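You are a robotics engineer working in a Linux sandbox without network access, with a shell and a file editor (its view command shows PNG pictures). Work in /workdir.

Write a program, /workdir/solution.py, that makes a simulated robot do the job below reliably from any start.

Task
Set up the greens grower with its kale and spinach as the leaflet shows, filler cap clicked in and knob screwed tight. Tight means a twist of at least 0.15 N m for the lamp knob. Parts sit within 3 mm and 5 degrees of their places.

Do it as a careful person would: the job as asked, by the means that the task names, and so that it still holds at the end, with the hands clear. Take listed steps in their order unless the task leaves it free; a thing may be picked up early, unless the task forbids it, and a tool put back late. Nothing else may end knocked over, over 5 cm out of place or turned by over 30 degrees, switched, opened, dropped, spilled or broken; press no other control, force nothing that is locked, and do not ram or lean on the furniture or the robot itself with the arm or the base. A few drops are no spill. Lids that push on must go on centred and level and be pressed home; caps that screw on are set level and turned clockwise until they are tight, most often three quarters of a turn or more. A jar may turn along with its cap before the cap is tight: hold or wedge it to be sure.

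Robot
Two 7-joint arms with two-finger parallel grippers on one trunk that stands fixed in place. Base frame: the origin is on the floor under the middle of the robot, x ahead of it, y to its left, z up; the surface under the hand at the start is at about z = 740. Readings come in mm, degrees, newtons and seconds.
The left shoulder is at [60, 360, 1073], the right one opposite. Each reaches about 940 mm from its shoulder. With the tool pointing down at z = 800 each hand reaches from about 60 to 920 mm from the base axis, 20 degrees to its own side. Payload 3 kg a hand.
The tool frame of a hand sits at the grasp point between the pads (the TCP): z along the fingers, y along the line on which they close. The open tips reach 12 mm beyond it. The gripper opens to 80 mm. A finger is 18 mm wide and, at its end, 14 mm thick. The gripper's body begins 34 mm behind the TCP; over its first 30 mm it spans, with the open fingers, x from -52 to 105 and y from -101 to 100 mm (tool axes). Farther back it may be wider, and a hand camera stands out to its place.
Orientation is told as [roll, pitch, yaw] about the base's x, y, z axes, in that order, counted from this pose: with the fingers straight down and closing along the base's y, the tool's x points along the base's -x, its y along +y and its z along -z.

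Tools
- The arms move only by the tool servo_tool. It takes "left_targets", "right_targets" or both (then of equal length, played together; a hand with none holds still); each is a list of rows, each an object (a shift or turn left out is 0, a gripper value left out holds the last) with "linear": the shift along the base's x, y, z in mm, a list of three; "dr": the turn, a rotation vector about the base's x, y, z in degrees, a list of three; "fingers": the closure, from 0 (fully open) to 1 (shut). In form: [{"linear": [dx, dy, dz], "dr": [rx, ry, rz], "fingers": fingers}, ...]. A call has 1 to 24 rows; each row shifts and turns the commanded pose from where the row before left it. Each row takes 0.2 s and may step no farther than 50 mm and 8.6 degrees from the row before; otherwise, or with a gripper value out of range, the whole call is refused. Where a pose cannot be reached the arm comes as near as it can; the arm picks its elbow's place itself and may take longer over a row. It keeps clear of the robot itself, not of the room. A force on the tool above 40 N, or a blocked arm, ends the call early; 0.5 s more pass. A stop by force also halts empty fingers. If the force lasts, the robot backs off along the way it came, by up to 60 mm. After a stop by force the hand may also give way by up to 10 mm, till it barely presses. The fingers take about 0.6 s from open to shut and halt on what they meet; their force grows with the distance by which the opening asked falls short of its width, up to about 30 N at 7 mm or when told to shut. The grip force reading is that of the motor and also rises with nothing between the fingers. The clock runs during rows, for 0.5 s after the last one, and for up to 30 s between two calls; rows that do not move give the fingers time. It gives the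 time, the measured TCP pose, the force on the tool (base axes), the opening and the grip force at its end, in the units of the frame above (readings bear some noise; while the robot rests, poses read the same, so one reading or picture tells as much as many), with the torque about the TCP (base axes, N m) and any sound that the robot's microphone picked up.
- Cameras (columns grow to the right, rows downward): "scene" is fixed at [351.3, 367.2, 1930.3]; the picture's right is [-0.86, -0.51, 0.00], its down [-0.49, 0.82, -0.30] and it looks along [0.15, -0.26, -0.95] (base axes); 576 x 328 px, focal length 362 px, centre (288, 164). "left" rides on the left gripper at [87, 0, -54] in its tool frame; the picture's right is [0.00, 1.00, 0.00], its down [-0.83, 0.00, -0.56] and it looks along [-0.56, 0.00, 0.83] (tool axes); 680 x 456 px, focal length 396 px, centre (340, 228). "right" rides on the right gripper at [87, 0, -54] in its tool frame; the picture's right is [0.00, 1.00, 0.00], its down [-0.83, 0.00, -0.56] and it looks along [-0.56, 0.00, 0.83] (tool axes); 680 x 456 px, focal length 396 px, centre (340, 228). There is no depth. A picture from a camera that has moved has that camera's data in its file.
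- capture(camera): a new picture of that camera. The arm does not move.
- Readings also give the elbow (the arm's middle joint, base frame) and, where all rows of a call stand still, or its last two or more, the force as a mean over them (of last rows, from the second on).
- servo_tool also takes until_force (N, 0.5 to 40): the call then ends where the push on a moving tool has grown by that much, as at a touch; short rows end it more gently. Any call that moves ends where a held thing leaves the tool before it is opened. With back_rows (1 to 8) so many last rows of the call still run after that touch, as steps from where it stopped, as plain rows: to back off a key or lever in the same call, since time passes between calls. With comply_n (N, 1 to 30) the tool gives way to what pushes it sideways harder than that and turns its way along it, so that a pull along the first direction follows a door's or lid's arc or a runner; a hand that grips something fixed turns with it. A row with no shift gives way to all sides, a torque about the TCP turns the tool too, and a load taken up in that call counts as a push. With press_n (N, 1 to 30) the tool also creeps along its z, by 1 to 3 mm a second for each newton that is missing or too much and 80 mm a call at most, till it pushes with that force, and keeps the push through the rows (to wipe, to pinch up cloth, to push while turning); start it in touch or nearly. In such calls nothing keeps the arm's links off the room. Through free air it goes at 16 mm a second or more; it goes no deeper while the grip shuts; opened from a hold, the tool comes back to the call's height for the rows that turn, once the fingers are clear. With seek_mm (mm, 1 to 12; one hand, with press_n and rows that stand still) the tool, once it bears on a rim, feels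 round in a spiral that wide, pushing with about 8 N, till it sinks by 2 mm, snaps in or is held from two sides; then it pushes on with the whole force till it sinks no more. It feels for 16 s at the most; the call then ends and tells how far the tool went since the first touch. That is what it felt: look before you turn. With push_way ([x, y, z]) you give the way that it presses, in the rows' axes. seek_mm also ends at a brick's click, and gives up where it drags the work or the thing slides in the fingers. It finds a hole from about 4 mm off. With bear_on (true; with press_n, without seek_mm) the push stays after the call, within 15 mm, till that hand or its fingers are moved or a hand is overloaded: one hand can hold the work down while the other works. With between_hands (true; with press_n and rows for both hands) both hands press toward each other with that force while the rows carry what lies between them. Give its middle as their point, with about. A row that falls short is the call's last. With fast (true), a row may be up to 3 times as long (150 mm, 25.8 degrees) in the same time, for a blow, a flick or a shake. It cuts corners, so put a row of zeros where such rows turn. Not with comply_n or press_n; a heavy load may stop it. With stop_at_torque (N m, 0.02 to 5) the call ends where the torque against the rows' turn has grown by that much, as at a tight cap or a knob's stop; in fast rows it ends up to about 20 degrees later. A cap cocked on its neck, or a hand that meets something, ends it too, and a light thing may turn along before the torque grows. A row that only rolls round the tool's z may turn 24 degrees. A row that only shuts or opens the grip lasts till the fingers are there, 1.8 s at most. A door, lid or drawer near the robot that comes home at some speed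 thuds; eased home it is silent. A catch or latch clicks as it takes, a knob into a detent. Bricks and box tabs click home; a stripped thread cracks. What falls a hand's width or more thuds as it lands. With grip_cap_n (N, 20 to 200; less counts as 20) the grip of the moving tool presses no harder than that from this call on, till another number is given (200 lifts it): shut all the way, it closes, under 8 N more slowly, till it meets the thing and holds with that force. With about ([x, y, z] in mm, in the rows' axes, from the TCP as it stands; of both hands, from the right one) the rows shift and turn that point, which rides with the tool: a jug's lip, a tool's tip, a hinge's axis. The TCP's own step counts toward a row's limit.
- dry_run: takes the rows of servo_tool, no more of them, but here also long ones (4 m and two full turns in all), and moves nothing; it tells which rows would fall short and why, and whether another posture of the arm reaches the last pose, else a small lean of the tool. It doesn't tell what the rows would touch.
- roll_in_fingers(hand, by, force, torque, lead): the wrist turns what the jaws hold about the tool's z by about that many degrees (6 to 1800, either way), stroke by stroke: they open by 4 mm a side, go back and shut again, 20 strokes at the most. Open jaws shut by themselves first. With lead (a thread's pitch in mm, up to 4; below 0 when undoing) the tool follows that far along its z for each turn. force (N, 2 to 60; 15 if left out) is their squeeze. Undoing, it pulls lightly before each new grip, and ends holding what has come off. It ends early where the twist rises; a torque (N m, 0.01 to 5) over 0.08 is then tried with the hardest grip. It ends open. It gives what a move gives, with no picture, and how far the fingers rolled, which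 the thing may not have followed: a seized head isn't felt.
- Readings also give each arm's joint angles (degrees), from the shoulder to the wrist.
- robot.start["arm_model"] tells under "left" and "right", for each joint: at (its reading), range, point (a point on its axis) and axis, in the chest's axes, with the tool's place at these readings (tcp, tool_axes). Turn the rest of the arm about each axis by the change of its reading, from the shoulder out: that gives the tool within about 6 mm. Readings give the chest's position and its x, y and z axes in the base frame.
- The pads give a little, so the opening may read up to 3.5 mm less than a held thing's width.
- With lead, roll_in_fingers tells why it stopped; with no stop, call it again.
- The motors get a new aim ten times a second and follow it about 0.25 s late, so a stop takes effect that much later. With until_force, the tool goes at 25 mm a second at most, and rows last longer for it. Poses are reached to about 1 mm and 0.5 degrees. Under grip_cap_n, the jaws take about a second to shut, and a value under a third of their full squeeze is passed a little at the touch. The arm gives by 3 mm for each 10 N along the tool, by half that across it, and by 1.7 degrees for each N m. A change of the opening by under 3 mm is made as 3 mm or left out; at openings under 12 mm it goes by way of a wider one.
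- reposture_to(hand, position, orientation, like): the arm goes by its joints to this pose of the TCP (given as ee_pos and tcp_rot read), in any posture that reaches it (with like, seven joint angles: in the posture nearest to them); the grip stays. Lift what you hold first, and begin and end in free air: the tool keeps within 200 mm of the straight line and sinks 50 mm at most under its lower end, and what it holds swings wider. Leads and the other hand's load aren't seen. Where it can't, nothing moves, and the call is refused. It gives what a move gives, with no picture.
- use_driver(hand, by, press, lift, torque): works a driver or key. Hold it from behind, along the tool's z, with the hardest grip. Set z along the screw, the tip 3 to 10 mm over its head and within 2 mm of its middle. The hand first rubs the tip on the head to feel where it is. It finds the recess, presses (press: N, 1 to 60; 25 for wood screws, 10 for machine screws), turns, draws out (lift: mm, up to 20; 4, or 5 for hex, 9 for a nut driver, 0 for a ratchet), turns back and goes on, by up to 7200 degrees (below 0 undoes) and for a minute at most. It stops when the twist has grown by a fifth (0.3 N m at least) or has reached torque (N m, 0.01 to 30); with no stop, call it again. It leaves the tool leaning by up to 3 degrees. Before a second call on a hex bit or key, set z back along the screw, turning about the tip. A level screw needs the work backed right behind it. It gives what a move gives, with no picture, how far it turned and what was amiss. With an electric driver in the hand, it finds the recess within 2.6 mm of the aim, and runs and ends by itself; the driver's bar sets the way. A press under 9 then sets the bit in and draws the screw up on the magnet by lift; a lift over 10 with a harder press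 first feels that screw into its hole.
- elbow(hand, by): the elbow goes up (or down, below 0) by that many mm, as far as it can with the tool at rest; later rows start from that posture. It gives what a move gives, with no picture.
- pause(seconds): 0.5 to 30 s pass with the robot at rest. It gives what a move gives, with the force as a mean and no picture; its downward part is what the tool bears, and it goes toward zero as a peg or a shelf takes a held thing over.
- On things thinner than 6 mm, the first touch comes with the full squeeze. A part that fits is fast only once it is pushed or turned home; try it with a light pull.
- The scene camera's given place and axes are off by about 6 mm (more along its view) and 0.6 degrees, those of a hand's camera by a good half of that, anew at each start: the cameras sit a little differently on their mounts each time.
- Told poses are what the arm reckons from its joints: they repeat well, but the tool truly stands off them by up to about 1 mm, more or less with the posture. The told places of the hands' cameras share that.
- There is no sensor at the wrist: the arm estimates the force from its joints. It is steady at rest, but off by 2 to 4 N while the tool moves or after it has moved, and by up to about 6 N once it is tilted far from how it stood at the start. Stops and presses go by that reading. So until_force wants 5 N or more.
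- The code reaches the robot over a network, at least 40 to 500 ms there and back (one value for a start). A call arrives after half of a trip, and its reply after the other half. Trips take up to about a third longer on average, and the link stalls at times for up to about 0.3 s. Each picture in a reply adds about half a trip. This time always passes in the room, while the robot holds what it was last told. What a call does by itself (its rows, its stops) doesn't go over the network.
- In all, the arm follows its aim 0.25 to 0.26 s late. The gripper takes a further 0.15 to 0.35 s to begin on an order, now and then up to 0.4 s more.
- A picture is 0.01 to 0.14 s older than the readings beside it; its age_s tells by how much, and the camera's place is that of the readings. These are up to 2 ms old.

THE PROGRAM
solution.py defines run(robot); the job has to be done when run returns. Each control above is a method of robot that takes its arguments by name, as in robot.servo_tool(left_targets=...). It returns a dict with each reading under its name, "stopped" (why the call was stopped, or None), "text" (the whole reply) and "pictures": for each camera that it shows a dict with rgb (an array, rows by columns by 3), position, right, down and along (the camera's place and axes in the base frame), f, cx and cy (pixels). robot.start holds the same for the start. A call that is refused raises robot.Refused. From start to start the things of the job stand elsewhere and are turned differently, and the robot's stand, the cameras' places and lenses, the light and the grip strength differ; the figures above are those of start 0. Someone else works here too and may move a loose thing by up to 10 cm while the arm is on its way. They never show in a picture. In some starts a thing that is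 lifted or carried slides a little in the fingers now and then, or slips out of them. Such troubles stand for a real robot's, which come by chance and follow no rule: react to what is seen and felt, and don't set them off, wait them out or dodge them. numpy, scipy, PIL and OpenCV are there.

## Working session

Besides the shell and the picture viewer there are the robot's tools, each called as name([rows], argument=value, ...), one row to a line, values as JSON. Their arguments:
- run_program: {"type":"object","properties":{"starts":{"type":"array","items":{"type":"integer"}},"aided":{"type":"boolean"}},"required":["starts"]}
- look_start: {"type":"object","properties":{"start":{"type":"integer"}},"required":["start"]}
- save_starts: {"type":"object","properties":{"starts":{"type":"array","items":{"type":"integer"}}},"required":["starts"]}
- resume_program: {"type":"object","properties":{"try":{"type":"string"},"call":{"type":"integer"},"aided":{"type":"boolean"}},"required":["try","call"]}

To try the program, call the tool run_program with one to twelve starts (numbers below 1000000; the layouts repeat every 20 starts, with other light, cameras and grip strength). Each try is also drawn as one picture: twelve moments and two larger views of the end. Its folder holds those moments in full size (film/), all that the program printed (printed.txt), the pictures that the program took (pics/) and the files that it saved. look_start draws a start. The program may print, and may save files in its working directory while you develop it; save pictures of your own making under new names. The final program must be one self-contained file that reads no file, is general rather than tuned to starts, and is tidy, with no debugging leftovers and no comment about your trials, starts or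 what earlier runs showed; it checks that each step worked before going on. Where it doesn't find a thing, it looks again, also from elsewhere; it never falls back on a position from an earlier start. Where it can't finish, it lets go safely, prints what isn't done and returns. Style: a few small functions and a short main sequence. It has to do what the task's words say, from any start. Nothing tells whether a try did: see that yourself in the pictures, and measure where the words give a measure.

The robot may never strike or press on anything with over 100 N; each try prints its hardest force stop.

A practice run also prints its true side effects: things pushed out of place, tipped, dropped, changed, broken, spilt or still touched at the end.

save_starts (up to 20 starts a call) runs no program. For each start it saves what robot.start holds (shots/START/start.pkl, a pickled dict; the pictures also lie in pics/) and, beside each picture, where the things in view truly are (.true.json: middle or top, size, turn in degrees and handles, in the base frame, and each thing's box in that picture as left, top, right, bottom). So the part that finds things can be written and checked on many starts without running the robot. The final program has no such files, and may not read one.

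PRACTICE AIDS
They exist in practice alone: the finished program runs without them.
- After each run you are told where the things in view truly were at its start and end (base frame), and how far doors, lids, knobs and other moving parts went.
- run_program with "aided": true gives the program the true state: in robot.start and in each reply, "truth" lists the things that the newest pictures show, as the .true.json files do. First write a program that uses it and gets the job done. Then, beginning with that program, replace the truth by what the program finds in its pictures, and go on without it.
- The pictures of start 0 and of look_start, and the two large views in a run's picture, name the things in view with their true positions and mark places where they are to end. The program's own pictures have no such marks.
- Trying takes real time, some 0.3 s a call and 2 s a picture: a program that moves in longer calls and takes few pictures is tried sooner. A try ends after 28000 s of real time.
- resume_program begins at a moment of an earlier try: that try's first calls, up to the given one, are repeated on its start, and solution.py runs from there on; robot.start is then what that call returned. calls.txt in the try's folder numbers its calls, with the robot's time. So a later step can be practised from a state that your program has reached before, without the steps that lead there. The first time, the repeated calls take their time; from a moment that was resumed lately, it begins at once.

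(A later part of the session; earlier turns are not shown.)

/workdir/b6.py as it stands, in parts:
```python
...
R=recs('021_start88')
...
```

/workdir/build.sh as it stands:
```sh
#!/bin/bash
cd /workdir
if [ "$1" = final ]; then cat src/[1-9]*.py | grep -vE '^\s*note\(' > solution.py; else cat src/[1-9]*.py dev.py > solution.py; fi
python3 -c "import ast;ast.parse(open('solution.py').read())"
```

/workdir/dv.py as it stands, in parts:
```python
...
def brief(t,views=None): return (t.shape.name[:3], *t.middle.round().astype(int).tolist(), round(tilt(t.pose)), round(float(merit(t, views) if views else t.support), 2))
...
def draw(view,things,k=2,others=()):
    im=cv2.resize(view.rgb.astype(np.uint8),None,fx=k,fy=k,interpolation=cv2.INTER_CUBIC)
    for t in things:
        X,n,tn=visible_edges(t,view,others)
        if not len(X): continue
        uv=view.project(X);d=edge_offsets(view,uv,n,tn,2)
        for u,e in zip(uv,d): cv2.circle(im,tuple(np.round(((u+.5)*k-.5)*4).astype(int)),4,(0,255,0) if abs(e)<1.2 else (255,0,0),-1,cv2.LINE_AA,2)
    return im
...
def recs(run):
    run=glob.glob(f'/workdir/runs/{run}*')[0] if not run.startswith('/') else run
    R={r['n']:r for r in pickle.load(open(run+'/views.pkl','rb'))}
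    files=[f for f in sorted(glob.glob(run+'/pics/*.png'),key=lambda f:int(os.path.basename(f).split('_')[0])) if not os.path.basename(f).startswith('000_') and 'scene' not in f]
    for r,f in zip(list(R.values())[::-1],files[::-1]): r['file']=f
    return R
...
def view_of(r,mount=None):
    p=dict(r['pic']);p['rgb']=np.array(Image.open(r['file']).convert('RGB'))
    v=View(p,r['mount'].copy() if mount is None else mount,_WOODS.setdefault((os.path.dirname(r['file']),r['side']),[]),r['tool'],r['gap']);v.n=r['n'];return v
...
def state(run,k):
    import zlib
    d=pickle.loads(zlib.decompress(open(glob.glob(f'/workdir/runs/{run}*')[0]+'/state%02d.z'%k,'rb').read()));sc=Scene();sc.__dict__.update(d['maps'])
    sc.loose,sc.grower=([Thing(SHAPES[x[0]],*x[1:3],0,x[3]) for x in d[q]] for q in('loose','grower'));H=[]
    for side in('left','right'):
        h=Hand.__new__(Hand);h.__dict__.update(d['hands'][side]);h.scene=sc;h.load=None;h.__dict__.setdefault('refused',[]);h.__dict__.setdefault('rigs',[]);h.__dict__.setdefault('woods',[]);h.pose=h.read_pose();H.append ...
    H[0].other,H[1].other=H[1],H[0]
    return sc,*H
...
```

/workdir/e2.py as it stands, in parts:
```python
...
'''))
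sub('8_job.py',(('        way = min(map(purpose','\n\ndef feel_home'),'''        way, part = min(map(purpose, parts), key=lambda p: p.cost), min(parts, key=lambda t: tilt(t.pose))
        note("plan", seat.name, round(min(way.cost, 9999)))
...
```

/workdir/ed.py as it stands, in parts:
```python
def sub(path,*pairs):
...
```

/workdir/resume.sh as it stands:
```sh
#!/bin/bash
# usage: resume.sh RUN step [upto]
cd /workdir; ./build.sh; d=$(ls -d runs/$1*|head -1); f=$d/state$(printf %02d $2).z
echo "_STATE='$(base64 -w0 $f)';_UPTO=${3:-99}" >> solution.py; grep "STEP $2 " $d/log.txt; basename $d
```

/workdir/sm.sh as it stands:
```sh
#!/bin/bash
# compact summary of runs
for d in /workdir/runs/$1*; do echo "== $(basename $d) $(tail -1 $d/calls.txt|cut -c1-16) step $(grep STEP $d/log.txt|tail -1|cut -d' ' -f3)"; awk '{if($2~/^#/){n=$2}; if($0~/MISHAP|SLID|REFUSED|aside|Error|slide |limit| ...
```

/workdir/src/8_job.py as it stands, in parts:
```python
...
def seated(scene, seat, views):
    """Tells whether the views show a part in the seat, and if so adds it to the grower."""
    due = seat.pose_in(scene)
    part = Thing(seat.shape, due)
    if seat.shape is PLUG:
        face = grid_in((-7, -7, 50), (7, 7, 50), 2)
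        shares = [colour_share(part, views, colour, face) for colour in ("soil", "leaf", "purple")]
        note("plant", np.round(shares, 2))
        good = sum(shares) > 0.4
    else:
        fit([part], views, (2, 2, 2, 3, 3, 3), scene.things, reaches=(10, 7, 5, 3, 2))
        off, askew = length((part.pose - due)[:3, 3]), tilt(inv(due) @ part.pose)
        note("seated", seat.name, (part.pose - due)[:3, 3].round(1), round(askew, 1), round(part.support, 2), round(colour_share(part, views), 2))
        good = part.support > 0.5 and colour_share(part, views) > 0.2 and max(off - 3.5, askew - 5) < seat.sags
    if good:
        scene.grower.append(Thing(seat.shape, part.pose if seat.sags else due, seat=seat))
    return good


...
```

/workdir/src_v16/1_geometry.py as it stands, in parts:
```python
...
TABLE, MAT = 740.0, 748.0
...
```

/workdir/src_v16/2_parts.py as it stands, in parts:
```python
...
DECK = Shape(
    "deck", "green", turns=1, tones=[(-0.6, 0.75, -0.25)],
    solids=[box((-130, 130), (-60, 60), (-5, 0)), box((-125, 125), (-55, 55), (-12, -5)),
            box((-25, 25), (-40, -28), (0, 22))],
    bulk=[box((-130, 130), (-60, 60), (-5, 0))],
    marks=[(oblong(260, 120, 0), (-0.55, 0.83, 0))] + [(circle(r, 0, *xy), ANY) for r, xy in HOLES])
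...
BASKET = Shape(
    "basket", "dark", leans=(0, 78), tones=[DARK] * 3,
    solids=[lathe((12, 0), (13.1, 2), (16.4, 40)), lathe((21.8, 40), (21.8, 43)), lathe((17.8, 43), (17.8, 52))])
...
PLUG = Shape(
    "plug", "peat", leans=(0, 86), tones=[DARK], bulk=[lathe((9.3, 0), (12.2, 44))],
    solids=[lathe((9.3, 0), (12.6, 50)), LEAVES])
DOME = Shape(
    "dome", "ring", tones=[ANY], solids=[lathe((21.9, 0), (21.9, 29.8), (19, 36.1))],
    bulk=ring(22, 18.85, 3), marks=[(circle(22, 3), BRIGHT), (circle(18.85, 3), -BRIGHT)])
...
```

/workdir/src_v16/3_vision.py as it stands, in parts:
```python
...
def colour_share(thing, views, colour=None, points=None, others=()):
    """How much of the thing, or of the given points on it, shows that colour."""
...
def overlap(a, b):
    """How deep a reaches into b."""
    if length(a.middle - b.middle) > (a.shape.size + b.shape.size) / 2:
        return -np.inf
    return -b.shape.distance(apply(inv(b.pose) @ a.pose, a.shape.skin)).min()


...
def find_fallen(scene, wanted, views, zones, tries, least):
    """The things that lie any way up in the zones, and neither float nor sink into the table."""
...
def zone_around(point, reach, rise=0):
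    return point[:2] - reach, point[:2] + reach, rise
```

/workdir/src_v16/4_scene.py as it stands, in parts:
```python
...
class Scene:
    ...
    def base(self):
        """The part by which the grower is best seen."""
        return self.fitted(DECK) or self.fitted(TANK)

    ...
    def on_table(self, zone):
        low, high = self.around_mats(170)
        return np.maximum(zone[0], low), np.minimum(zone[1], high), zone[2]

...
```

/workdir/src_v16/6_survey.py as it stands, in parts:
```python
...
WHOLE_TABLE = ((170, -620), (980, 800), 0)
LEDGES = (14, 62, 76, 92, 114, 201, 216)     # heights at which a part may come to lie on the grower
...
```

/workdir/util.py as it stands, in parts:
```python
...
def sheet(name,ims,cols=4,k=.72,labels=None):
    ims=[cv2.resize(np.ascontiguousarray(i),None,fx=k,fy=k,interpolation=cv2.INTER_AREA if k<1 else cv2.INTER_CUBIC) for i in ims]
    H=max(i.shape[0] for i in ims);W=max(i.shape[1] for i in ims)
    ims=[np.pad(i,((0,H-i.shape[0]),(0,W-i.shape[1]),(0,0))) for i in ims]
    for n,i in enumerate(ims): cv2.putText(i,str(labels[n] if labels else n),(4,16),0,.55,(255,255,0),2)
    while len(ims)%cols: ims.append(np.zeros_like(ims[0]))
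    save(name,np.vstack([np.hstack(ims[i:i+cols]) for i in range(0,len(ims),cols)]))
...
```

```bash
cd /workdir && grep -n "stock\|inspect\|seated\|MISHAP" runs/033_start111/log.txt | cut -c1-200 | head -40; sed -n '/^CELL = 3.0/,$p' src/3_vision.py
```

```text
9:672 seated dome [-0.2  0.2 -0.2] 0.5 0.77 0.71
11:672 seated dome [-0.1  0.6  0.1] 0.0 0.84 0.76
13:672 seated dome [ 0.4 -0.4 -0.3] 1.2 0.45 0.11
15:672 seated dome [-0.6 -0.3  0.1] 0.5 0.91 0.85
16:672 MISHAP a dome has left its place
30:692 seated dome [ 0.2 -1.4 -0.8] 0.8 0.52 0.16
31:692 seated dome [-0.2 -0.1 -0. ] 0.5 0.85 0.75
32:692 seated dome [-0.1  0.2  0.1] 0.7 0.82 0.54
33:692 seated dome [-0.8 -0.8  0.7] 0.0 0.82 0.65
34:692 stock []
45:725 stock []
60:770 stock []
72:818 stock []
85:865 stock []
87:865 MISHAP no dome is in sight
101:915 seated dome [ 0.3 -1.3 -0.8] 0.6 0.54 0.17
102:915 seated dome [-0. -0. -0.] 0.4 0.82 0.75
103:915 seated dome [ 0.   0.4 -0.1] 0.6 0.84 0.53
104:915 seated dome [-1.  -0.4  0.2] 0.1 0.86 0.66
105:915 stock []
116:950 stock []
131:998 stock []
143:1044 stock []
156:1095 stock []
157:1095 MISHAP no dome is in sight
171:1144 seated dome [ 0.3 -1.4 -0.8] 0.7 0.53 0.17
172:1144 seated dome [-0.  -0.  -0.2] 0.5 0.83 0.74
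173:1144 seated dome [ 0.1  0.3 -0.1] 0.6 0.85 0.53
174:1144 seated dome [-0.8 -0.3  0.1] 0.1 0.85 0.65
175:1144 stock [('dom', 519, 130, 864, 26, 0.26)]
182:1174 inspect ('dom', 519, 130, 864, 26, 0.49) []
193:1192 stock [('dom', 521, 131, 861, 26, 0.2)]
200:1232 inspect ('dom', 521, 131, 861, 26, 0.44) []
215:1254 stock [('dom', 498, 141, 841, 78, 0.17)]
222:1294 inspect ('dom', 498, 141, 841, 78, 0.42) []
234:1315 stock []
247:1367 stock []
248:1367 MISHAP no dome is in sight
262:1417 seated dome [ 0.1 -1.3 -0.6] 0.6 0.52 0.17
263:1417 seated dome [-0.1  0.   0.1] 0.2 0.84 0.74
CELL = 3.0
LEVELS = TABLE + np.arange(3, 90, 6)
FALLEN_LEANS = (0, 25, 50, 78, 90, 115, 145, 180)


def from_above(view, colour, low, cells, z, cell=CELL):
    """Where a patch of the level z shows that colour, and where it is in view at all."""
    return np.array([cv2.warpPerspective(image, view.warp(low, z, cell), (int(cells[1]), int(cells[0])),
                                         flags=cv2.INTER_LINEAR | cv2.WARP_INVERSE_MAP)
                     for image in (view.colour(colour) * view.clear, view.clear)])


def colour_level(views, colour, low, cells, z, cell=CELL):
    """The share of the views that show the colour, over a patch of the level z."""
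    votes, seen = sum(from_above(view, colour, low, cells, z, cell) for view in views)
    return votes / (seen + 0.6)


def resting(shape, lean, under, floor):
    """The shape with its middle over the origin, leaning towards its own heading under."""
    T = pose(pitch=lean) @ pose(yaw=-under)
    T = shifted(T, -apply(T, shape.middle))
    return shifted(T, UP * (floor - apply(T, shape.corners)[:, 2].min()))


def resting_poses(shape, fallen):
    """The ways in which the shape may lie; a fallen one lies any way up."""
    leans = FALLEN_LEANS if fallen and shape.size < 150 else shape.leans
    for lean, floor in itertools.product(leans, [(TABLE + MAT) / 2] + [MAT + shape.props] * bool(shape.props)):
        span = 360 if lean % 180 else 360 / (shape.turns or 360)
        for under in (0, 90) if shape is PUMP and lean % 180 else (0,):
            for yaw in np.arange(0, span, 4 if shape.size > 150 else 15):
                yield pose(yaw=yaw) @ resting(shape, lean, under, floor)


def stencil(shape, T, radius):
    """Cells in the posed shape and cells just beside it, as (level, x, y)."""
    heights = apply(T, np.vstack([s.corners for s in shape.bulk]))[:, 2]
    levels = np.flatnonzero((LEVELS >= heights.min()) & (LEVELS <= heights.max()))
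    cells = np.random.default_rng(0).integers([levels[0], -radius, -radius],
                                              [levels[-1] + 1, radius + 1, radius + 1], (8000, 3))
    points = apply(inv(T), np.c_[cells[:, 1:] * CELL, LEVELS[cells[:, 0]]])
    distance = np.min([s.distance(points) for s in shape.bulk], axis=0)
    return [chosen[:120] + [0, radius, radius]
            for chosen in (cells[distance <= 0], cells[(distance > 4) & (distance < 9)])]


@functools.cache
def stencils(shape, radius, fallen):
    return [(T, stencil(shape, T, radius)) for T in resting_poses(shape, fallen)]


def guesses(shape, views, zone, tries, fallen):
    """Rough poses at which the shape's colour fills it and stops at its sides.

    tries is the number of spots to be tried, and of poses at each.
    """
    radius = int(shape.size / 2 / CELL) + 3
    low, rise = np.array(zone[0], float), zone[2]
    nx, ny = size = ((zone[1] - low) / CELL).astype(int)
    volume = [colour_level(views, shape.colour, low - radius * CELL, size + 2 * radius, z + rise)
              for z in LEVELS]
    peaks = []
    for T, both in stencils(shape, radius, fallen):
        inside, beside = (sum(volume[k][i:i + nx, j:j + ny] for k, i, j in cells) / max(len(cells), 1)
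                          for cells in both)
        score = inside - 0.7 * beside
        for i, j in np.argwhere((score > 0.2) & (score == cv2.dilate(score, np.ones((9, 9))))):
            peaks.append((score[i, j], shifted(T, [*low + CELL * np.array([i, j]), rise])))
    spots = []
    for _, T in sorted(peaks, key=lambda peak: -peak[0])[:3000]:
        new = Thing(shape, T)
        spot = next((spot for spot in spots if length(new.middle - spot[0].middle) < shape.size / 3), None)
        if spot is None and len(spots) < tries[0]:
            spots.append([new])
        elif spot and len(spot) < tries[1] and all(difference(new, old) > 35 for old in spot):
            spot.append(new)
    return sum(spots, [])


def difference(a, b):
    """The angle between two things of one shape."""
    return length(turn_between(a.pose, b.pose)) if a.shape.turns else tilt(inv(a.pose) @ b.pose)


def colour_share(thing, views, colour=None, points=None, others=()):
    """How much of the thing, or of the given points on it, shows that colour."""
    if points is None:
        points = thing.shape.probes if thing.shape is not DOME else circle(20.4, 3)
    points, shown, seen = apply(thing.pose, points), 0.0, 0.0
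    for view in views:
        pixels = view.project(points)[None]
        clear = view.sample(view.clear, pixels) * view.frames(pixels) * in_sight(points, thing, view, others)
        shown += (view.sample(view.colour(colour or thing.shape.colour), pixels) * clear).sum()
        seen += clear.sum()
    return shown / max(seen, len(points) * min(len(views), 6) / 4)


def overlap(a, b):
    """How deep a reaches into b."""
    if length(a.middle - b.middle) > (a.shape.size + b.shape.size) / 2:
        return -np.inf
    return -b.shape.distance(apply(inv(b.pose) @ a.pose, a.shape.skin)).min()


def centre(thing, views, others):
    """Finds where along its length, and which way round, a long thing fits best; returns the gain in merit."""
    shape, before = thing.shape, merit(thing, views, others)
    along = np.eye(3)[np.ptp(shape.corners, axis=0).argmax()] * shape.size
    ends = [np.eye(4)] + [pose(z=205, roll=180)] * (shape is POST) + [pose(yaw=180)] * (shape in (TANK, DECK))
    tries = [Thing(shape, thing.pose @ end @ pose(*along * by)) for end in ends for by in np.linspace(-0.24, 0.24, 9)]
    for one in tries:
        fit([one], views, (6, 6, 2, 0.3, 0.3, 3), others, reaches=(8, 6, 4, 3, 2))
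    best = max([thing] + tries, key=lambda one: merit(one, views, others))
    thing.pose, thing.support = best.pose, best.support
    return merit(thing, views, others) - before


def settle(thing, views, others, askew):
    """Measures a loose thing again, upright on the table or a mat if that is how it seems to stand."""
    if tilt(thing.pose) < askew and thing.bottom < MAT + 10:
        upright = Thing(thing.shape, levelled(thing.pose @ pose(*thing.shape.middle)) @ pose(*-thing.shape.middle))
        tries = [Thing(thing.shape, shifted(upright.pose, UP * (floor - upright.bottom))) for floor in (TABLE, MAT)]
        for one in tries:
            fit([one], views, (3, 3, 0.5, 0.05, 0.05, 3), [t for t in others if t is not thing], reaches=(6, 4, 3, 2))
        best = max(tries, key=lambda one: one.support - abs(one.bottom - thing.bottom) / 200)
        thing.pose, thing.support = best.pose, best.support
    else:
        fit([thing], views, (3, 3, 2, 3, 3, 3), others, reaches=(3, 2))
    thing.greenness = greenness(thing, views)


def merit(thing, views, others=()):
    return thing.support * colour_share(thing, views, others=others)


def greenness(plug, views):
    if plug.shape is not PLUG:
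        return 0
    leaves = grid_in((-10, -10, 54), (10, 10, 64), 3)
    return colour_share(plug, views, "leaf", leaves) - colour_share(plug, views, "purple", leaves)


def clash(a, b):
    """Whether two things would reach into each other; the deck has holes, so it doesn't count."""
    return DECK not in (a.shape, b.shape) and max(overlap(a, b), overlap(b, a)) > 4


def right_way_round(thing, views):
    """Of the poses in which the thing's main body looks the same, the one that its small features bear out."""
    def evidence(T):
        shape, place, slant = TELLTALES[thing.shape]
        mark = Thing(shape, T @ place)
        facing = [view for view in views
                  if tilt_of(apply(inv(mark.pose), view.camera[:3, 3])) < slant and view.shows(mark.middle)]
        if facing:
            fit([mark], facing, (0.7, 0.7, 0.7, 0.1, 0.1, 0.1), reaches=(4, 3, 2))
        return (mark.support if facing else 0.3) + 0.05 * (T is thing.pose)

    if thing.shape not in TELLTALES:
        return thing.pose
    z, rolls = thing.shape.solids[0].middle[2], (90, 180, 270) if thing.shape is PUMP else (180,)
    return max([thing.pose] + [thing.pose @ pose(z=z, roll=roll) @ pose(z=-z) for roll in rolls], key=evidence)


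def candidates(shape, views, zone, known, tries, fallen):
    """Fitted guesses at where a thing of that shape lies in the zone, each with its rating."""
    large = shape.size > 150
    alike_in_colour = [t for t in known if t.shape.colour == shape.colour and t.top > TABLE + zone[2] + 10]
    views = [view.only(view.beside(bodies_of(alike_in_colour), 2)) for view in views]
    for guess in guesses(shape, views, zone, tries, fallen) if views else ():
        for wobble in (0.3 if large else 1, 15 if fallen else 8)[:1 + (fallen or not large)]:
            thing = Thing(shape, guess.pose)
            fit([thing], views, (8, 8, 4, wobble, wobble, max(10, wobble)), known,
                reaches=(16, 12, 8, 6, 4, 3, 2) if large else (8, 6, 4, 3, 2))
            leafless = max(0, 0.2 - abs(greenness(thing, views))) * (shape is PLUG)
            yield merit(thing, views, known) - 0.04 * (wobble > 1) - leafless, thing


def best_of(rated, wanted, views, known, least):
    """The best candidates that don't get in each other's way, as many of each shape as are wanted."""
    found = []
    for rating, thing in sorted(rated, key=lambda pair: -pair[0]):
        room = sum(t.shape is thing.shape for t in found) < wanted[thing.shape]
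        if rating > least - 0.15 and room and not any(clash(thing, t) for t in [*found, *known]):
            if thing.shape.size > 150 or thing.lying:
                rating += centre(thing, views, [*found, *known])
            if rating > least:
                found.append(thing)
    for thing in found:
        settle(thing, views, [*found, *known], 2.5 if thing.shape.size > 150 else 8)
    return found


def find(wanted, views, zone, known=(), least=0.3):
    """The things that lie in the zone as they are laid out; wanted gives the number of each shape.

    A zone is two corners on the table and how high above it the things may lie.
    """
    rated = [pair for shape, count in wanted.items()
             for pair in candidates(shape, views, zone, known, (3 * count + 3, 2 * len(shape.leans)), False)]
    return best_of(rated, wanted, views, known, least)


def find_fallen(scene, wanted, views, zones, tries, least):
    """The things that lie any way up in the zones, and neither float nor sink into the table."""
    rated, top = [], cv2.dilate(scene.obstacles(), disc(4))
    ground, views = cv2.erode(scene.floor(), disc(10)), scene.past_leaflet(views)
    for shape, zone in itertools.product(wanted, zones):
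        for rating, thing in candidates(shape, views, zone, scene.things, tries, True):
            skin = apply(thing.pose, shape.skin)
            sunk, afloat = (ground[cells(skin)] - skin[:, 2]).max(), (skin[:, 2] - top[cells(skin)]).min()
            rated.append((rating - 0.03 * max(0, sunk - 1.5) - 0.01 * max(0, afloat - 4), thing))
    found = best_of(rated, wanted, views, scene.things, least)
    for thing in found:
        thing.pose = right_way_round(thing, views)
    return found


def zone_around(point, reach, rise=0):
    return point[:2] - reach, point[:2] + reach, rise
```

```bash
cd /workdir && python3 - <<'EOF'
from ed import sub
sub('3_vision.py',
('''    """Whether two things would reach into each other; the deck has holes, so it doesn't count."""
    return DECK not in (a.shape, b.shape) and max(overlap(a, b), overlap(b, a)) > 4
''','''    """Whether two things would reach into each other; the deck has holes, and a dome fits over a plant."""
    shapes = {a.shape, b.shape}
    hollow = DECK in shapes or shapes in ({DOME, PLUG}, {DOME, BASKET}) and (a.seat or b.seat)
    return not hollow and max(overlap(a, b), overlap(b, a)) > 4
'''))
EOF
ls runs/033_start111/*.z | head -3; sed -n 17,34p runs/033_start111/log.txt | cut -c1-120
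cat > d7.py <<'EOF'
from dv import *
import dv
run='033_start111';R=recs(run);k=int(sorted(glob.glob(f'runs/{run}/state[0-9][0-9][0-9].z'))[0][-5:-2])
sc,L,H=state(run,k)
for t in sc.grower[1:]: t.seat=1
print([brief(t) for t in sc.things])
vs=[view_of(R[n]) for n in R if k<n<k+14];print([v.n for v in vs])
ledges=[zone_around(sc.base.middle,170,r) for r in LEDGES if TABLE+r<max(t.top for t in sc.grower)+5]
t0=time.time();f=find_fallen(sc,{DOME:2},vs,[sc.on_table(WHOLE_TABLE)]+ledges,(6,3),0.3)
print([brief(t,vs) for t in f],time.time()-t0)
sheet('a',[draw(v,f,1.5) for v in vs],3,.62,[v.n for v in vs])
EOF
python3 d7.py
```

```text
runs/033_start111/state1021.z
runs/033_start111/state1119.z
runs/033_start111/state12.z
672 RECOVER 453 after call 453
674    #454 repos l {} [379.7, 540.3, 1060.4] [0.0, -0.3, 0.0] F [-0.9, -1.0, -0.7] g 80.0 0.1  
677    #455 repos r {} [487.2, 82.2, 1055.0] [-0.1, 0.0, 44.8] F [0.2, -0.7, -0.1] g 80.0 0.0  
677    #456 capture right
680    #457 repos r {} [617.2, 64.1, 1054.7] [0.3, -0.1, 120.0] F [-1.2, 0.9, -1.7] g 80.0 0.0  
680    #458 capture right
680   fit deck [456, 458] d [-2.07 -0.64  0.18] [ 0.   0.  -0.2] sup 0.94
684    #459 repos r {} [445.2, -605.3, 1055.3] [-0.1, 8.0, 135.1] F [-1.9, 0.6, -1.1] g 80.0 0.1  
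684    #460 capture right
686    #461 repos r {} [334.2, -619.6, 1055.2] [0.1, 8.0, 59.8] F [-0.2, -0.1, -0.3] g 80.0 0.2  
686    #462 capture right
692    #463 repos r {} [404.2, -451.1, 1055.0] [0.1, 8.2, -104.8] F [-1.5, -1.7, -0.5] g 80.0 0.0  
692    #464 capture right
692 seated dome [ 0.2 -1.4 -0.8] 0.8 0.52 0.16
692 seated dome [-0.2 -0.1 -0. ] 0.5 0.85 0.75
692 seated dome [-0.1  0.2  0.1] 0.7 0.82 0.54
692 seated dome [-0.8 -0.8  0.7] 0.0 0.82 0.65
692 stock []
[('lam', 639, 481, 760, 0, 0.93), ('kno', 803, -201, 758, 0, 0.97), ('tan', 554, 143, 775, 0, 0.95), ('pum', 577, 179, 770, 0, 0.0), ('dec', 564, 158, 820, 0, 0.0), ('bas', 629, 94, 801, 0, 0.0), ('bas', 579, 127, 801, 0, 0.0), ('bas', 529, 160, 801, 0, 0.0), ('bas', 479, 193, 801, 0, 0.0), ('plu', 629, 94, 811, 0, 0.0), ('plu', 579, 127, 811, 0, 0.0), ('plu', 529, 160, 811, 0, 0.0), ('plu', 479, 193, 811, 0, 0.0), ('gau', 649, 142, 795, 0, 0.0), ('fil', 515, 230, 818, 0, 0.0), ('pos', 520, 92, 862, 0, 0.0), ('dom', 629, 94, 836, 0, 0.0), ('dom', 579, 127, 836, 0, 0.0), ('dom', 479, 193, 836, 0, 0.0)]
[456, 458, 460, 462, 464, 466]
[('dom', 524, 140, 840, 21, 0.74)] 19.17318367958069
```

View /workdir/v/a.png

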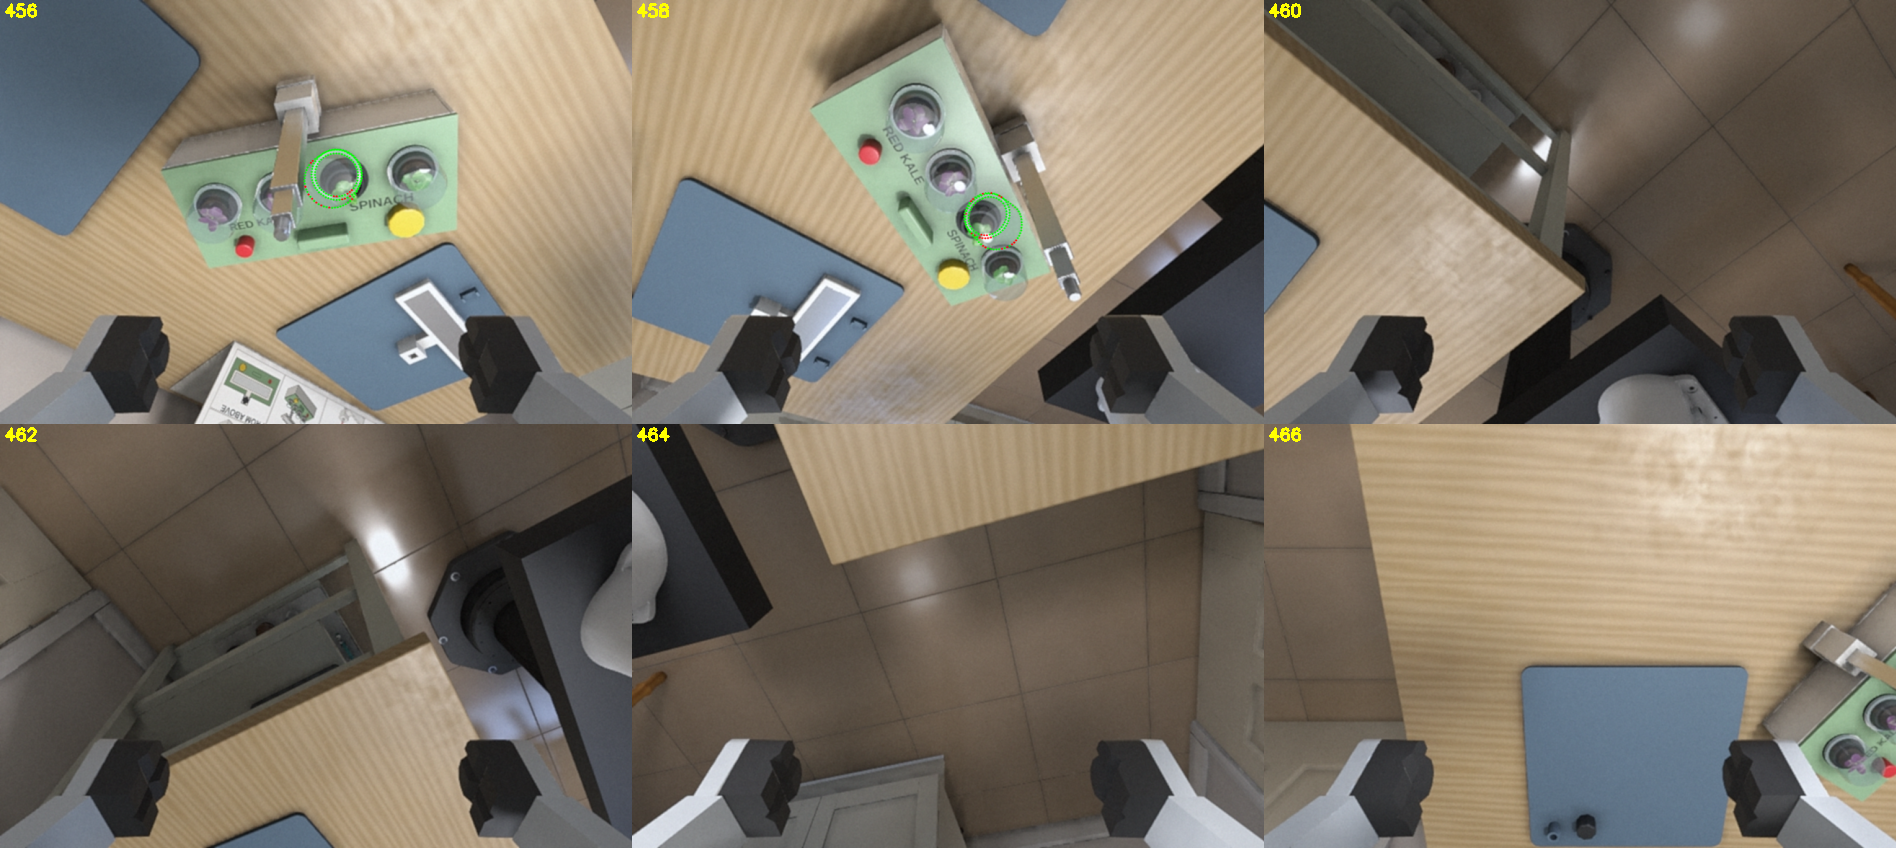

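```bash
cd /workdir && cat runs/02[2-7]*/log.txt runs/032*/log.txt 2>/dev/null | grep " seated " | python3 -c "
import sys,re,collections,numpy as np
D=collections.defaultdict(list)
for l in sys.stdin:
    m=re.match(r'\d+ seated (.*?) \[.*\] (\S+) (\S+) (\S+)',l)
    D[m[1]].append((float(m[4]),float(m[3])))
for k,v in D.items(): print(k,len(v),sorted(v)[:9])
"; ./resume.sh 032_start111 17
```

```text
pump 18 [(0.0, 0.36), (0.0, 0.42), (0.39, 1.0), (0.44, 0.83), (0.75, 0.91), (0.75, 0.94), (0.75, 0.98), (0.76, 0.9), (0.78, 0.48)]
deck 17 [(0.0, 0.15), (0.0, 0.16), (0.81, 0.89), (0.82, 0.89), (0.82, 0.94), (0.83, 0.76), (0.83, 0.81), (0.83, 0.83), (0.83, 0.86)]
basket 62 [(0.23, 0.18), (0.31, 0.48), (0.79, 0.97), (0.79, 1.0), (0.81, 1.0), (0.81, 1.0), (0.82, 0.95), (0.82, 1.0), (0.82, 1.0)]
dome 66 [(0.14, 0.95), (0.15, 0.95), (0.16, 0.97), (0.18, 0.95), (0.18, 0.96), (0.2, 0.97), (0.22, 0.93), (0.24, 0.97), (0.33, 0.96)]
gauge 15 [(0.72, 0.98), (0.74, 1.0), (0.75, 1.0), (0.76, 1.0), (0.79, 1.0), (0.8, 0.93), (0.8, 1.0), (0.82, 0.98), (0.83, 1.0)]
filler cap 15 [(0.57, 0.94), (0.59, 0.92), (0.59, 0.96), (0.61, 0.97), (0.63, 0.98), (0.66, 0.97), (0.69, 0.97), (0.7, 1.0), (0.72, 1.0)]
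post 22 [(0.17, 0.14), (0.21, 0.14), (0.28, 0.16), (0.28, 0.16), (0.28, 0.17), (0.29, 0.17), (0.62, 0.94), (0.7, 0.86), (0.72, 0.9)]
lamp 18 [(0.2, 0.25), (0.22, 0.26), (0.99, 0.63), (0.99, 0.73), (0.99, 0.78), (0.99, 0.81), (0.99, 0.83), (1.0, 0.68), (1.0, 0.78)]
knob 18 [(0.88, 0.96), (0.88, 0.98), (0.89, 1.0), (0.91, 0.95), (0.91, 0.97), (0.94, 0.98), (0.94, 1.0), (0.95, 0.91), (0.95, 1.0)]
666 STEP 17 lamp after call 447
032_start111
```

resume_program(try="032_start111", call=447)

```text
start 111: the program ran to its end; ended at 1096 s after 137 calls; force stops 0; side effects: none; picture: runs/034_start111/film.png
truly, at the start (base frame, mm): grower tank middle [619.0, 170.0, 775.0], turned 156.0 degrees; water pump middle [813.0, -32.0, 771.0], turned -90.0 degrees; planting deck middle [768.0, 462.0, 765.0], turned -97.0 degrees; net basket middle [593.0, -32.0, 774.0], turned -90.0 degrees; kale plug middle [667.0, -176.0, 773.0], turned -90.0 degrees; clear dome middle [744.0, -8.0, 767.0], turned 6.0 degrees; net basket middle [593.0, -104.0, 774.0], turned -90.0 degrees; kale plug middle [676.0, -47.0, 773.0], turned 106.0 degrees; clear dome middle [776.0, -107.0, 767.0], turned -49.0 degrees; net basket middle [593.0, -176.0, 774.0], turned -90.0 degrees; spinach plug middle [667.0, -248.0, 773.0], turned -90.0 degrees; clear dome middle [741.0, -176.0, 767.0], turned -90.0 degrees; spinach plug middle [660.0, -133.0, 773.0], turned 153.0 degrees; clear dome middle [720.0, -297.0, 765.0], turned 8.0 degrees; water gauge middle [813.0, -248.0, 784.0], turned -90.0 degrees; lamp post middle [557.0, 492.0, 763.0], turned 48.0 degrees
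truly, at the end (base frame, mm): grower tank middle [553.0, 141.0, 775.0], turned 146.0 degrees; planting deck middle [563.0, 157.0, 820.0], turned 146.0 degrees; kale plug middle [578.0, 125.0, 804.0], turned -103.0 degrees; clear dome middle [529.0, 159.0, 837.0], turned 101.0 degrees; net basket middle [529.0, 159.0, 801.0], turned -83.0 degrees; kale plug middle [630.0, 92.0, 804.0], turned 117.0 degrees; clear dome middle [628.0, 92.0, 837.0], turned -65.0 degrees; net basket middle [578.0, 126.0, 801.0], turned -103.0 degrees; spinach plug middle [478.0, 191.0, 804.0], turned -52.0 degrees; clear dome middle [579.0, 126.0, 837.0], turned 3.0 degrees; net basket middle [478.0, 192.0, 801.0], turned 153.0 degrees; spinach plug middle [529.0, 158.0, 804.0], turned 174.0 degrees; clear dome middle [478.0, 192.0, 837.0], turned 106.0 degrees; lamp post middle [521.0, 93.0, 863.0], turned 56.0 degrees; lamp hood middle [543.0, 125.0, 941.0], turned 145.0 degrees; filler cap middle [515.0, 229.0, 818.0], turned -162.0 degrees
Trying the lamp again, as a dome has left its place.
Trying the dome again, as the dome slipped out.
```

```bash
cd /workdir && python3 - <<'EOF'
from ed import sub
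sub('8_job.py',
('good = part.support > 0.5 and colour_share(part, views) > 0.2 and max(off - 3.5, askew - 5) < seat.sags',
 'good = part.support > max(0.5, 1.05 - colour_share(part, views)) and max(off - 3.5, askew - 5) < seat.sags'))
EOF
sed -i 's/|after seek/|after seek| sag /' sm.sh; ./build.sh; awk 'length>120' src/*.py | grep -v 'note('
```

```text
(no output)
```

run_program(starts=[131,139,120,121,122,123])

```text
start 131: the program ran to its end; ended at 975 s after 505 calls; force stops 0; side effects: none; picture: runs/035_start131/film.png
truly, at the start (base frame, mm): grower tank middle [619.0, 171.0, 775.0], turned 156.0 degrees; water pump middle [813.0, -32.0, 771.0], turned -90.0 degrees; planting deck middle [768.0, 462.0, 765.0], turned -97.0 degrees; net basket middle [593.0, -32.0, 774.0], turned -90.0 degrees; kale plug middle [667.0, -176.0, 773.0], turned -90.0 degrees; clear dome middle [744.0, -8.0, 767.0], turned 6.0 degrees; net basket middle [593.0, -104.0, 774.0], turned -90.0 degrees; kale plug middle [676.0, -47.0, 773.0], turned 106.0 degrees; clear dome middle [776.0, -107.0, 767.0], turned -49.0 degrees; net basket middle [593.0, -176.0, 774.0], turned -90.0 degrees; spinach plug middle [667.0, -248.0, 773.0], turned -90.0 degrees; clear dome middle [741.0, -176.0, 767.0], turned -90.0 degrees; net basket middle [420.0, -38.0, 766.0], turned 172.0 degrees; spinach plug middle [660.0, -133.0, 773.0], turned 153.0 degrees; clear dome middle [720.0, -296.0, 765.0], turned 8.0 degrees; water gauge middle [813.0, -248.0, 784.0], turned -90.0 degrees
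truly, at the end (base frame, mm): grower tank middle [559.0, 129.0, 775.0], turned 146.0 degrees; planting deck middle [570.0, 145.0, 820.0], turned 146.0 degrees; kale plug middle [585.0, 113.0, 804.0], turned -105.0 degrees; clear dome middle [535.0, 147.0, 837.0], turned 10.0 degrees; net basket middle [584.0, 114.0, 801.0], turned -85.0 degrees; kale plug middle [635.0, 80.0, 804.0], turned 128.0 degrees; clear dome middle [634.0, 81.0, 837.0], turned -66.0 degrees; net basket middle [635.0, 80.0, 801.0], turned -62.0 degrees; clear dome middle [584.0, 114.0, 837.0], turned -94.0 degrees; net basket middle [534.0, 147.0, 801.0], turned 146.0 degrees; spinach plug middle [535.0, 146.0, 804.0], turned 178.0 degrees; clear dome middle [484.0, 180.0, 837.0], turned 106.0 degrees; lamp post middle [526.0, 82.0, 863.0], turned 56.0 degrees; lamp hood middle [548.0, 114.0, 941.0], turned 145.0 degrees; lamp knob middle [527.0, 84.0, 964.0], turned 127.0 degrees; slate blue board middle [684.0, 473.0, 749.0], turned -97.0 degrees
Trying the lamp again, as the lamp slipped out.

start 139: the program ran to its end; ended at 970 s after 437 calls; force stops 0; side effects: none; picture: runs/035_start139/film.png
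truly, at the start (base frame, mm): grower tank middle [598.0, 27.0, 775.0], turned 12.0 degrees; water pump middle [763.0, -132.0, 771.0], turned -90.0 degrees; planting deck middle [716.0, 299.0, 765.0], turned -95.0 degrees; net basket middle [543.0, -132.0, 774.0], turned -90.0 degrees; kale plug middle [601.0, -298.0, 773.0], turned -157.0 degrees; clear dome middle [691.0, -132.0, 767.0], turned -90.0 degrees; net basket middle [543.0, -204.0, 774.0], turned -90.0 degrees; kale plug middle [613.0, -110.0, 773.0], turned 39.0 degrees; clear dome middle [670.0, -213.0, 767.0], turned -80.0 degrees; net basket middle [543.0, -276.0, 774.0], turned -90.0 degrees; spinach plug middle [600.0, -361.0, 773.0], turned -126.0 degrees; clear dome middle [682.0, -310.0, 767.0], turned 11.0 degrees; net basket middle [388.0, -160.0, 766.0], turned 45.0 degrees; spinach plug middle [595.0, -217.0, 773.0], turned 112.0 degrees; clear dome middle [676.0, -384.0, 767.0], turned -12.0 degrees; water gauge middle [763.0, -348.0, 784.0], turned -90.0 degrees
truly, at the end (base frame, mm): grower tank middle [598.0, 27.0, 775.0], turned 12.0 degrees; planting deck middle [602.0, 10.0, 820.0], turned 12.0 degrees; net basket middle [628.0, 34.0, 801.0], turned -88.0 degrees; clear dome middle [687.0, 46.0, 837.0], turned -128.0 degrees; net basket middle [569.0, 22.0, 801.0], turned -57.0 degrees; kale plug middle [569.0, 21.0, 804.0], turned 24.0 degrees; clear dome middle [511.0, 10.0, 837.0], turned -58.0 degrees; spinach plug middle [628.0, 33.0, 804.0], turned -94.0 degrees; clear dome middle [569.0, 21.0, 837.0], turned 33.0 degrees; spinach plug middle [687.0, 45.0, 804.0], turned 133.0 degrees; clear dome middle [628.0, 34.0, 837.0], turned 18.0 degrees; lamp post middle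 [586.0, 84.0, 863.0], turned -168.0 degrees; lamp hood middle [593.0, 46.0, 941.0], turned 11.0 degrees

start 120: the program ran to its end; ended at 779 s after 427 calls; force stops 0; side effects: none; picture: runs/035_start120/film.png
truly, at the start (base frame, mm): grower tank middle [565.0, 81.0, 775.0], turned 164.0 degrees; water pump middle [762.0, -115.0, 771.0], turned -111.0 degrees; planting deck middle [722.0, 421.0, 765.0], turned -85.0 degrees; net basket middle [543.0, -132.0, 774.0], turned -90.0 degrees; kale plug middle [662.0, -82.0, 765.0], turned 172.0 degrees; clear dome middle [678.0, -142.0, 767.0], turned -126.0 degrees; net basket middle [564.0, -215.0, 774.0], turned 15.0 degrees; kale plug middle [617.0, -132.0, 773.0], turned -90.0 degrees; clear dome middle [696.0, -213.0, 767.0], turned -76.0 degrees; net basket middle [543.0, -276.0, 774.0], turned -90.0 degrees; spinach plug middle [713.0, -364.0, 773.0], turned 5.0 degrees; clear dome middle [674.0, -311.0, 767.0], turned 99.0 degrees; net basket middle [350.0, -187.0, 766.0], turned -85.0 degrees; spinach plug middle [620.0, -171.0, 773.0], turned -93.0 degrees; clear dome middle [818.0, -327.0, 764.0], turned -176.0 degrees; water gauge middle [763.0, -348.0, 784.0], turned -90.0 degrees
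truly, at the end (base frame, mm): grower tank middle [565.0, 81.0, 775.0], turned 164.0 degrees; planting deck middle [570.0, 99.0, 820.0], turned 164.0 degrees; net basket middle [536.0, 91.0, 801.0], turned -75.0 degrees; kale plug middle [651.0, 56.0, 804.0], turned 162.0 degrees; clear dome middle [593.0, 73.0, 837.0], turned 148.0 degrees; net basket middle [594.0, 73.0, 801.0], turned 18.0 degrees; kale plug middle [594.0, 73.0, 804.0], turned -107.0 degrees; clear dome middle [536.0, 91.0, 837.0], turned -62.0 degrees; spinach plug middle [478.0, 106.0, 804.0], turned 50.0 degrees; clear dome middle [651.0, 56.0, 837.0], turned 123.0 degrees; net basket middle [479.0, 107.0, 801.0], turned -70.0 degrees; spinach plug middle [536.0, 89.0, 804.0], turned -68.0 degrees; clear dome middle [479.0, 107.0, 837.0], turned -151.0 degrees; water gauge middle [656.0, 108.0, 795.0], turned -23.0 degrees; lamp post middle [549.0, 25.0, 863.0], turned 74.0 degrees; lamp hood middle [561.0, 62.0, 941.0], turned 162.0 degrees

start 121: the program ran to its end; ended at 1128 s after 500 calls; force stops 0; side effects: none; picture: runs/035_start121/film.png
truly, at the start (base frame, mm): grower tank middle [570.0, 8.0, 775.0], turned 177.0 degrees; water pump middle [726.0, -159.0, 771.0], turned -93.0 degrees; planting deck middle [679.0, 343.0, 765.0], turned -94.0 degrees; net basket middle [493.0, -182.0, 774.0], turned -90.0 degrees; kale plug middle [544.0, -315.0, 773.0], turned 11.0 degrees; clear dome middle [641.0, -182.0, 767.0], turned -90.0 degrees; net basket middle [493.0, -254.0, 774.0], turned -90.0 degrees; kale plug middle [578.0, -133.0, 765.0], turned -118.0 degrees; clear dome middle [641.0, -254.0, 767.0], turned -90.0 degrees; net basket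 middle [493.0, -326.0, 774.0], turned -90.0 degrees; spinach plug middle [494.0, -462.0, 751.0], turned 157.0 degrees; clear dome middle [641.0, -326.0, 767.0], turned -90.0 degrees; net basket middle [412.0, -252.0, 766.0], turned 133.0 degrees; spinach plug middle [567.0, -254.0, 773.0], turned -90.0 degrees; clear dome middle [599.0, -397.0, 767.0], turned 57.0 degrees; water gauge middle [713.0, -398.0, 784.0], turned -90.0 degrees
truly, at the end (base frame, mm): grower tank middle [570.0, 8.0, 775.0], turned 177.0 degrees; planting deck middle [572.0, 27.0, 820.0], turned 177.0 degrees; net basket middle [661.0, 3.0, 801.0], turned -72.0 degrees; kale plug middle [600.0, 6.0, 804.0], turned 45.0 degrees; clear dome middle [600.0, 6.0, 837.0], turned -152.0 degrees; net basket middle [600.0, 6.0, 801.0], turned -64.0 degrees; kale plug middle [660.0, 3.0, 804.0], turned -101.0 degrees; clear dome middle [540.0, 11.0, 837.0], turned -95.0 degrees; clear dome middle [481.0, 14.0, 837.0], turned -54.0 degrees; net basket middle [540.0, 10.0, 801.0], turned 157.0 degrees; spinach plug middle [541.0, 10.0, 804.0], turned -67.0 degrees; clear dome middle [661.0, 3.0, 837.0], turned 92.0 degrees; lamp post middle [566.0, -50.0, 863.0], turned -3.0 degrees; lamp hood middle [569.0, -11.0, 941.0], turned 175.0 degrees; filler cap middle [494.0, 64.0, 818.0], turned -24.0 degrees; lamp knob middle [566.0, -48.0, 964.0], turned -64.0 degrees
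Trying the basket again, as the fingers missed the basket.

start 122: the program ran to its end; ended at 859 s after 442 calls; force stops 0; side effects: none; picture: runs/035_start122/film.png
truly, at the start (base frame, mm): grower tank middle [581.0, 153.0, 775.0], turned -159.0 degrees; water pump middle [713.0, -32.0, 771.0], turned -90.0 degrees; planting deck middle [674.0, 437.0, 765.0], turned -91.0 degrees; net basket middle [493.0, -32.0, 774.0], turned -90.0 degrees; kale plug middle [704.0, -204.0, 773.0], turned -179.0 degrees; clear dome middle [641.0, -32.0, 767.0], turned -90.0 degrees; net basket middle [493.0, -104.0, 774.0], turned -90.0 degrees; kale plug middle [561.0, -1.0, 773.0], turned -4.0 degrees; clear dome middle [641.0, -104.0, 767.0], turned -90.0 degrees; net basket middle [493.0, -176.0, 774.0], turned -90.0 degrees; spinach plug middle [749.0, -274.0, 773.0], turned 89.0 degrees; clear dome middle [641.0, -176.0, 767.0], turned -90.0 degrees; net basket middle [460.0, -264.0, 774.0], turned -25.0 degrees; spinach plug middle [578.0, -62.0, 773.0], turned 27.0 degrees; clear dome middle [581.0, -251.0, 767.0], turned -107.0 degrees; water gauge middle [713.0, -248.0, 784.0], turned -90.0 degrees
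truly, at the end (base frame, mm): grower tank middle [546.0, 117.0, 775.0], turned -159.0 degrees; planting deck middle [539.0, 133.0, 820.0], turned -159.0 degrees; net basket middle [575.0, 127.0, 801.0], turned -70.0 degrees; kale plug middle [576.0, 127.0, 804.0], turned 155.0 degrees; clear dome middle [463.0, 84.0, 837.0], turned -30.0 degrees; kale plug middle [630.0, 149.0, 804.0], turned 5.0 degrees; clear dome middle [574.0, 128.0, 837.0], turned -70.0 degrees; net basket middle [519.0, 105.0, 801.0], turned -68.0 degrees; clear dome middle [519.0, 105.0, 837.0], turned -38.0 degrees; net basket middle [462.0, 84.0, 801.0], turned 6.0 degrees; spinach plug middle [518.0, 104.0, 804.0], turned 32.0 degrees; clear dome middle [630.0, 149.0, 837.0], turned -74.0 degrees; water gauge middle [602.0, 192.0, 795.0], turned 2.0 degrees; lamp post middle [566.0, 62.0, 863.0], turned -159.0 degrees; lamp hood middle [552.0, 98.0, 941.0], turned -160.0 degrees; filler cap middle [453.0, 134.0, 818.0], turned -7.0 degrees

start 123: the program ran to its end; ended at 1147 s after 578 calls; force stops 0; side effects: none; picture: runs/035_start123/film.png
truly, at the start (base frame, mm): grower tank middle [803.0, 97.0, 775.0], turned -179.0 degrees; water pump middle [813.0, -82.0, 771.0], turned -90.0 degrees; planting deck middle [784.0, 420.0, 765.0], turned -90.0 degrees; net basket middle [593.0, -82.0, 774.0], turned -90.0 degrees; kale plug middle [667.0, -226.0, 773.0], turned -90.0 degrees; clear dome middle [734.0, -38.0, 766.0], turned -59.0 degrees; net basket middle [593.0, -154.0, 774.0], turned -90.0 degrees; kale plug middle [659.0, -76.0, 773.0], turned -30.0 degrees; clear dome middle [748.0, -130.0, 767.0], turned 127.0 degrees; net basket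 middle [609.0, -219.0, 774.0], turned 98.0 degrees; spinach plug middle [660.0, -278.0, 773.0], turned 48.0 degrees; clear dome middle [741.0, -226.0, 767.0], turned -90.0 degrees; net basket middle [560.0, -326.0, 774.0], turned 19.0 degrees; spinach plug middle [667.0, -154.0, 773.0], turned -90.0 degrees; clear dome middle [628.0, -347.0, 764.0], turned -108.0 degrees; water gauge middle [813.0, -298.0, 784.0], turned -90.0 degrees
truly, at the end (base frame, mm): grower tank middle [598.0, 61.0, 775.0], turned 170.0 degrees; planting deck middle [602.0, 79.0, 820.0], turned 170.0 degrees; net basket middle [688.0, 46.0, 801.0], turned -88.0 degrees; clear dome middle [734.0, -38.0, 766.0], turned -59.0 degrees; kale plug middle [687.0, 47.0, 804.0], turned -24.0 degrees; clear dome middle [629.0, 56.0, 837.0], turned 76.0 degrees; clear dome middle [687.0, 46.0, 837.0], turned -71.0 degrees; clear dome middle [500.0, -327.0, 762.0], turned 75.0 degrees; lamp post middle [571.0, 423.0, 763.0], turned 28.0 degrees; lamp hood middle [654.0, 421.0, 760.0], turned -90.0 degrees; filler cap middle [813.0, -154.0, 758.0], turned -90.0 degrees; lamp knob middle [800.0, -232.0, 758.0], turned -40.0 degrees
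Looking at the tank again, as the tank is not where it was.
Trying the kale plug again, as the plug slipped out.
Trying the dome again, as the dome slipped out.
Trying the dome again, as the dome is not where it was.
Trying the dome again, as the dome is not where it was.
Trying the dome again, as the dome is not where it was.
Trying the dome again, as the dome is not where it was.
Trying the dome again, as the dome is not where it was.
Trying the dome again, as the dome is not where it was.
Trying the dome again, as the dome is not where it was.
Trying the dome again, as the dome is not where it was.
Stopped, as the dome is not where it was. Not fitted: dome, dome, gauge, filler cap, post, lamp, knob.
```

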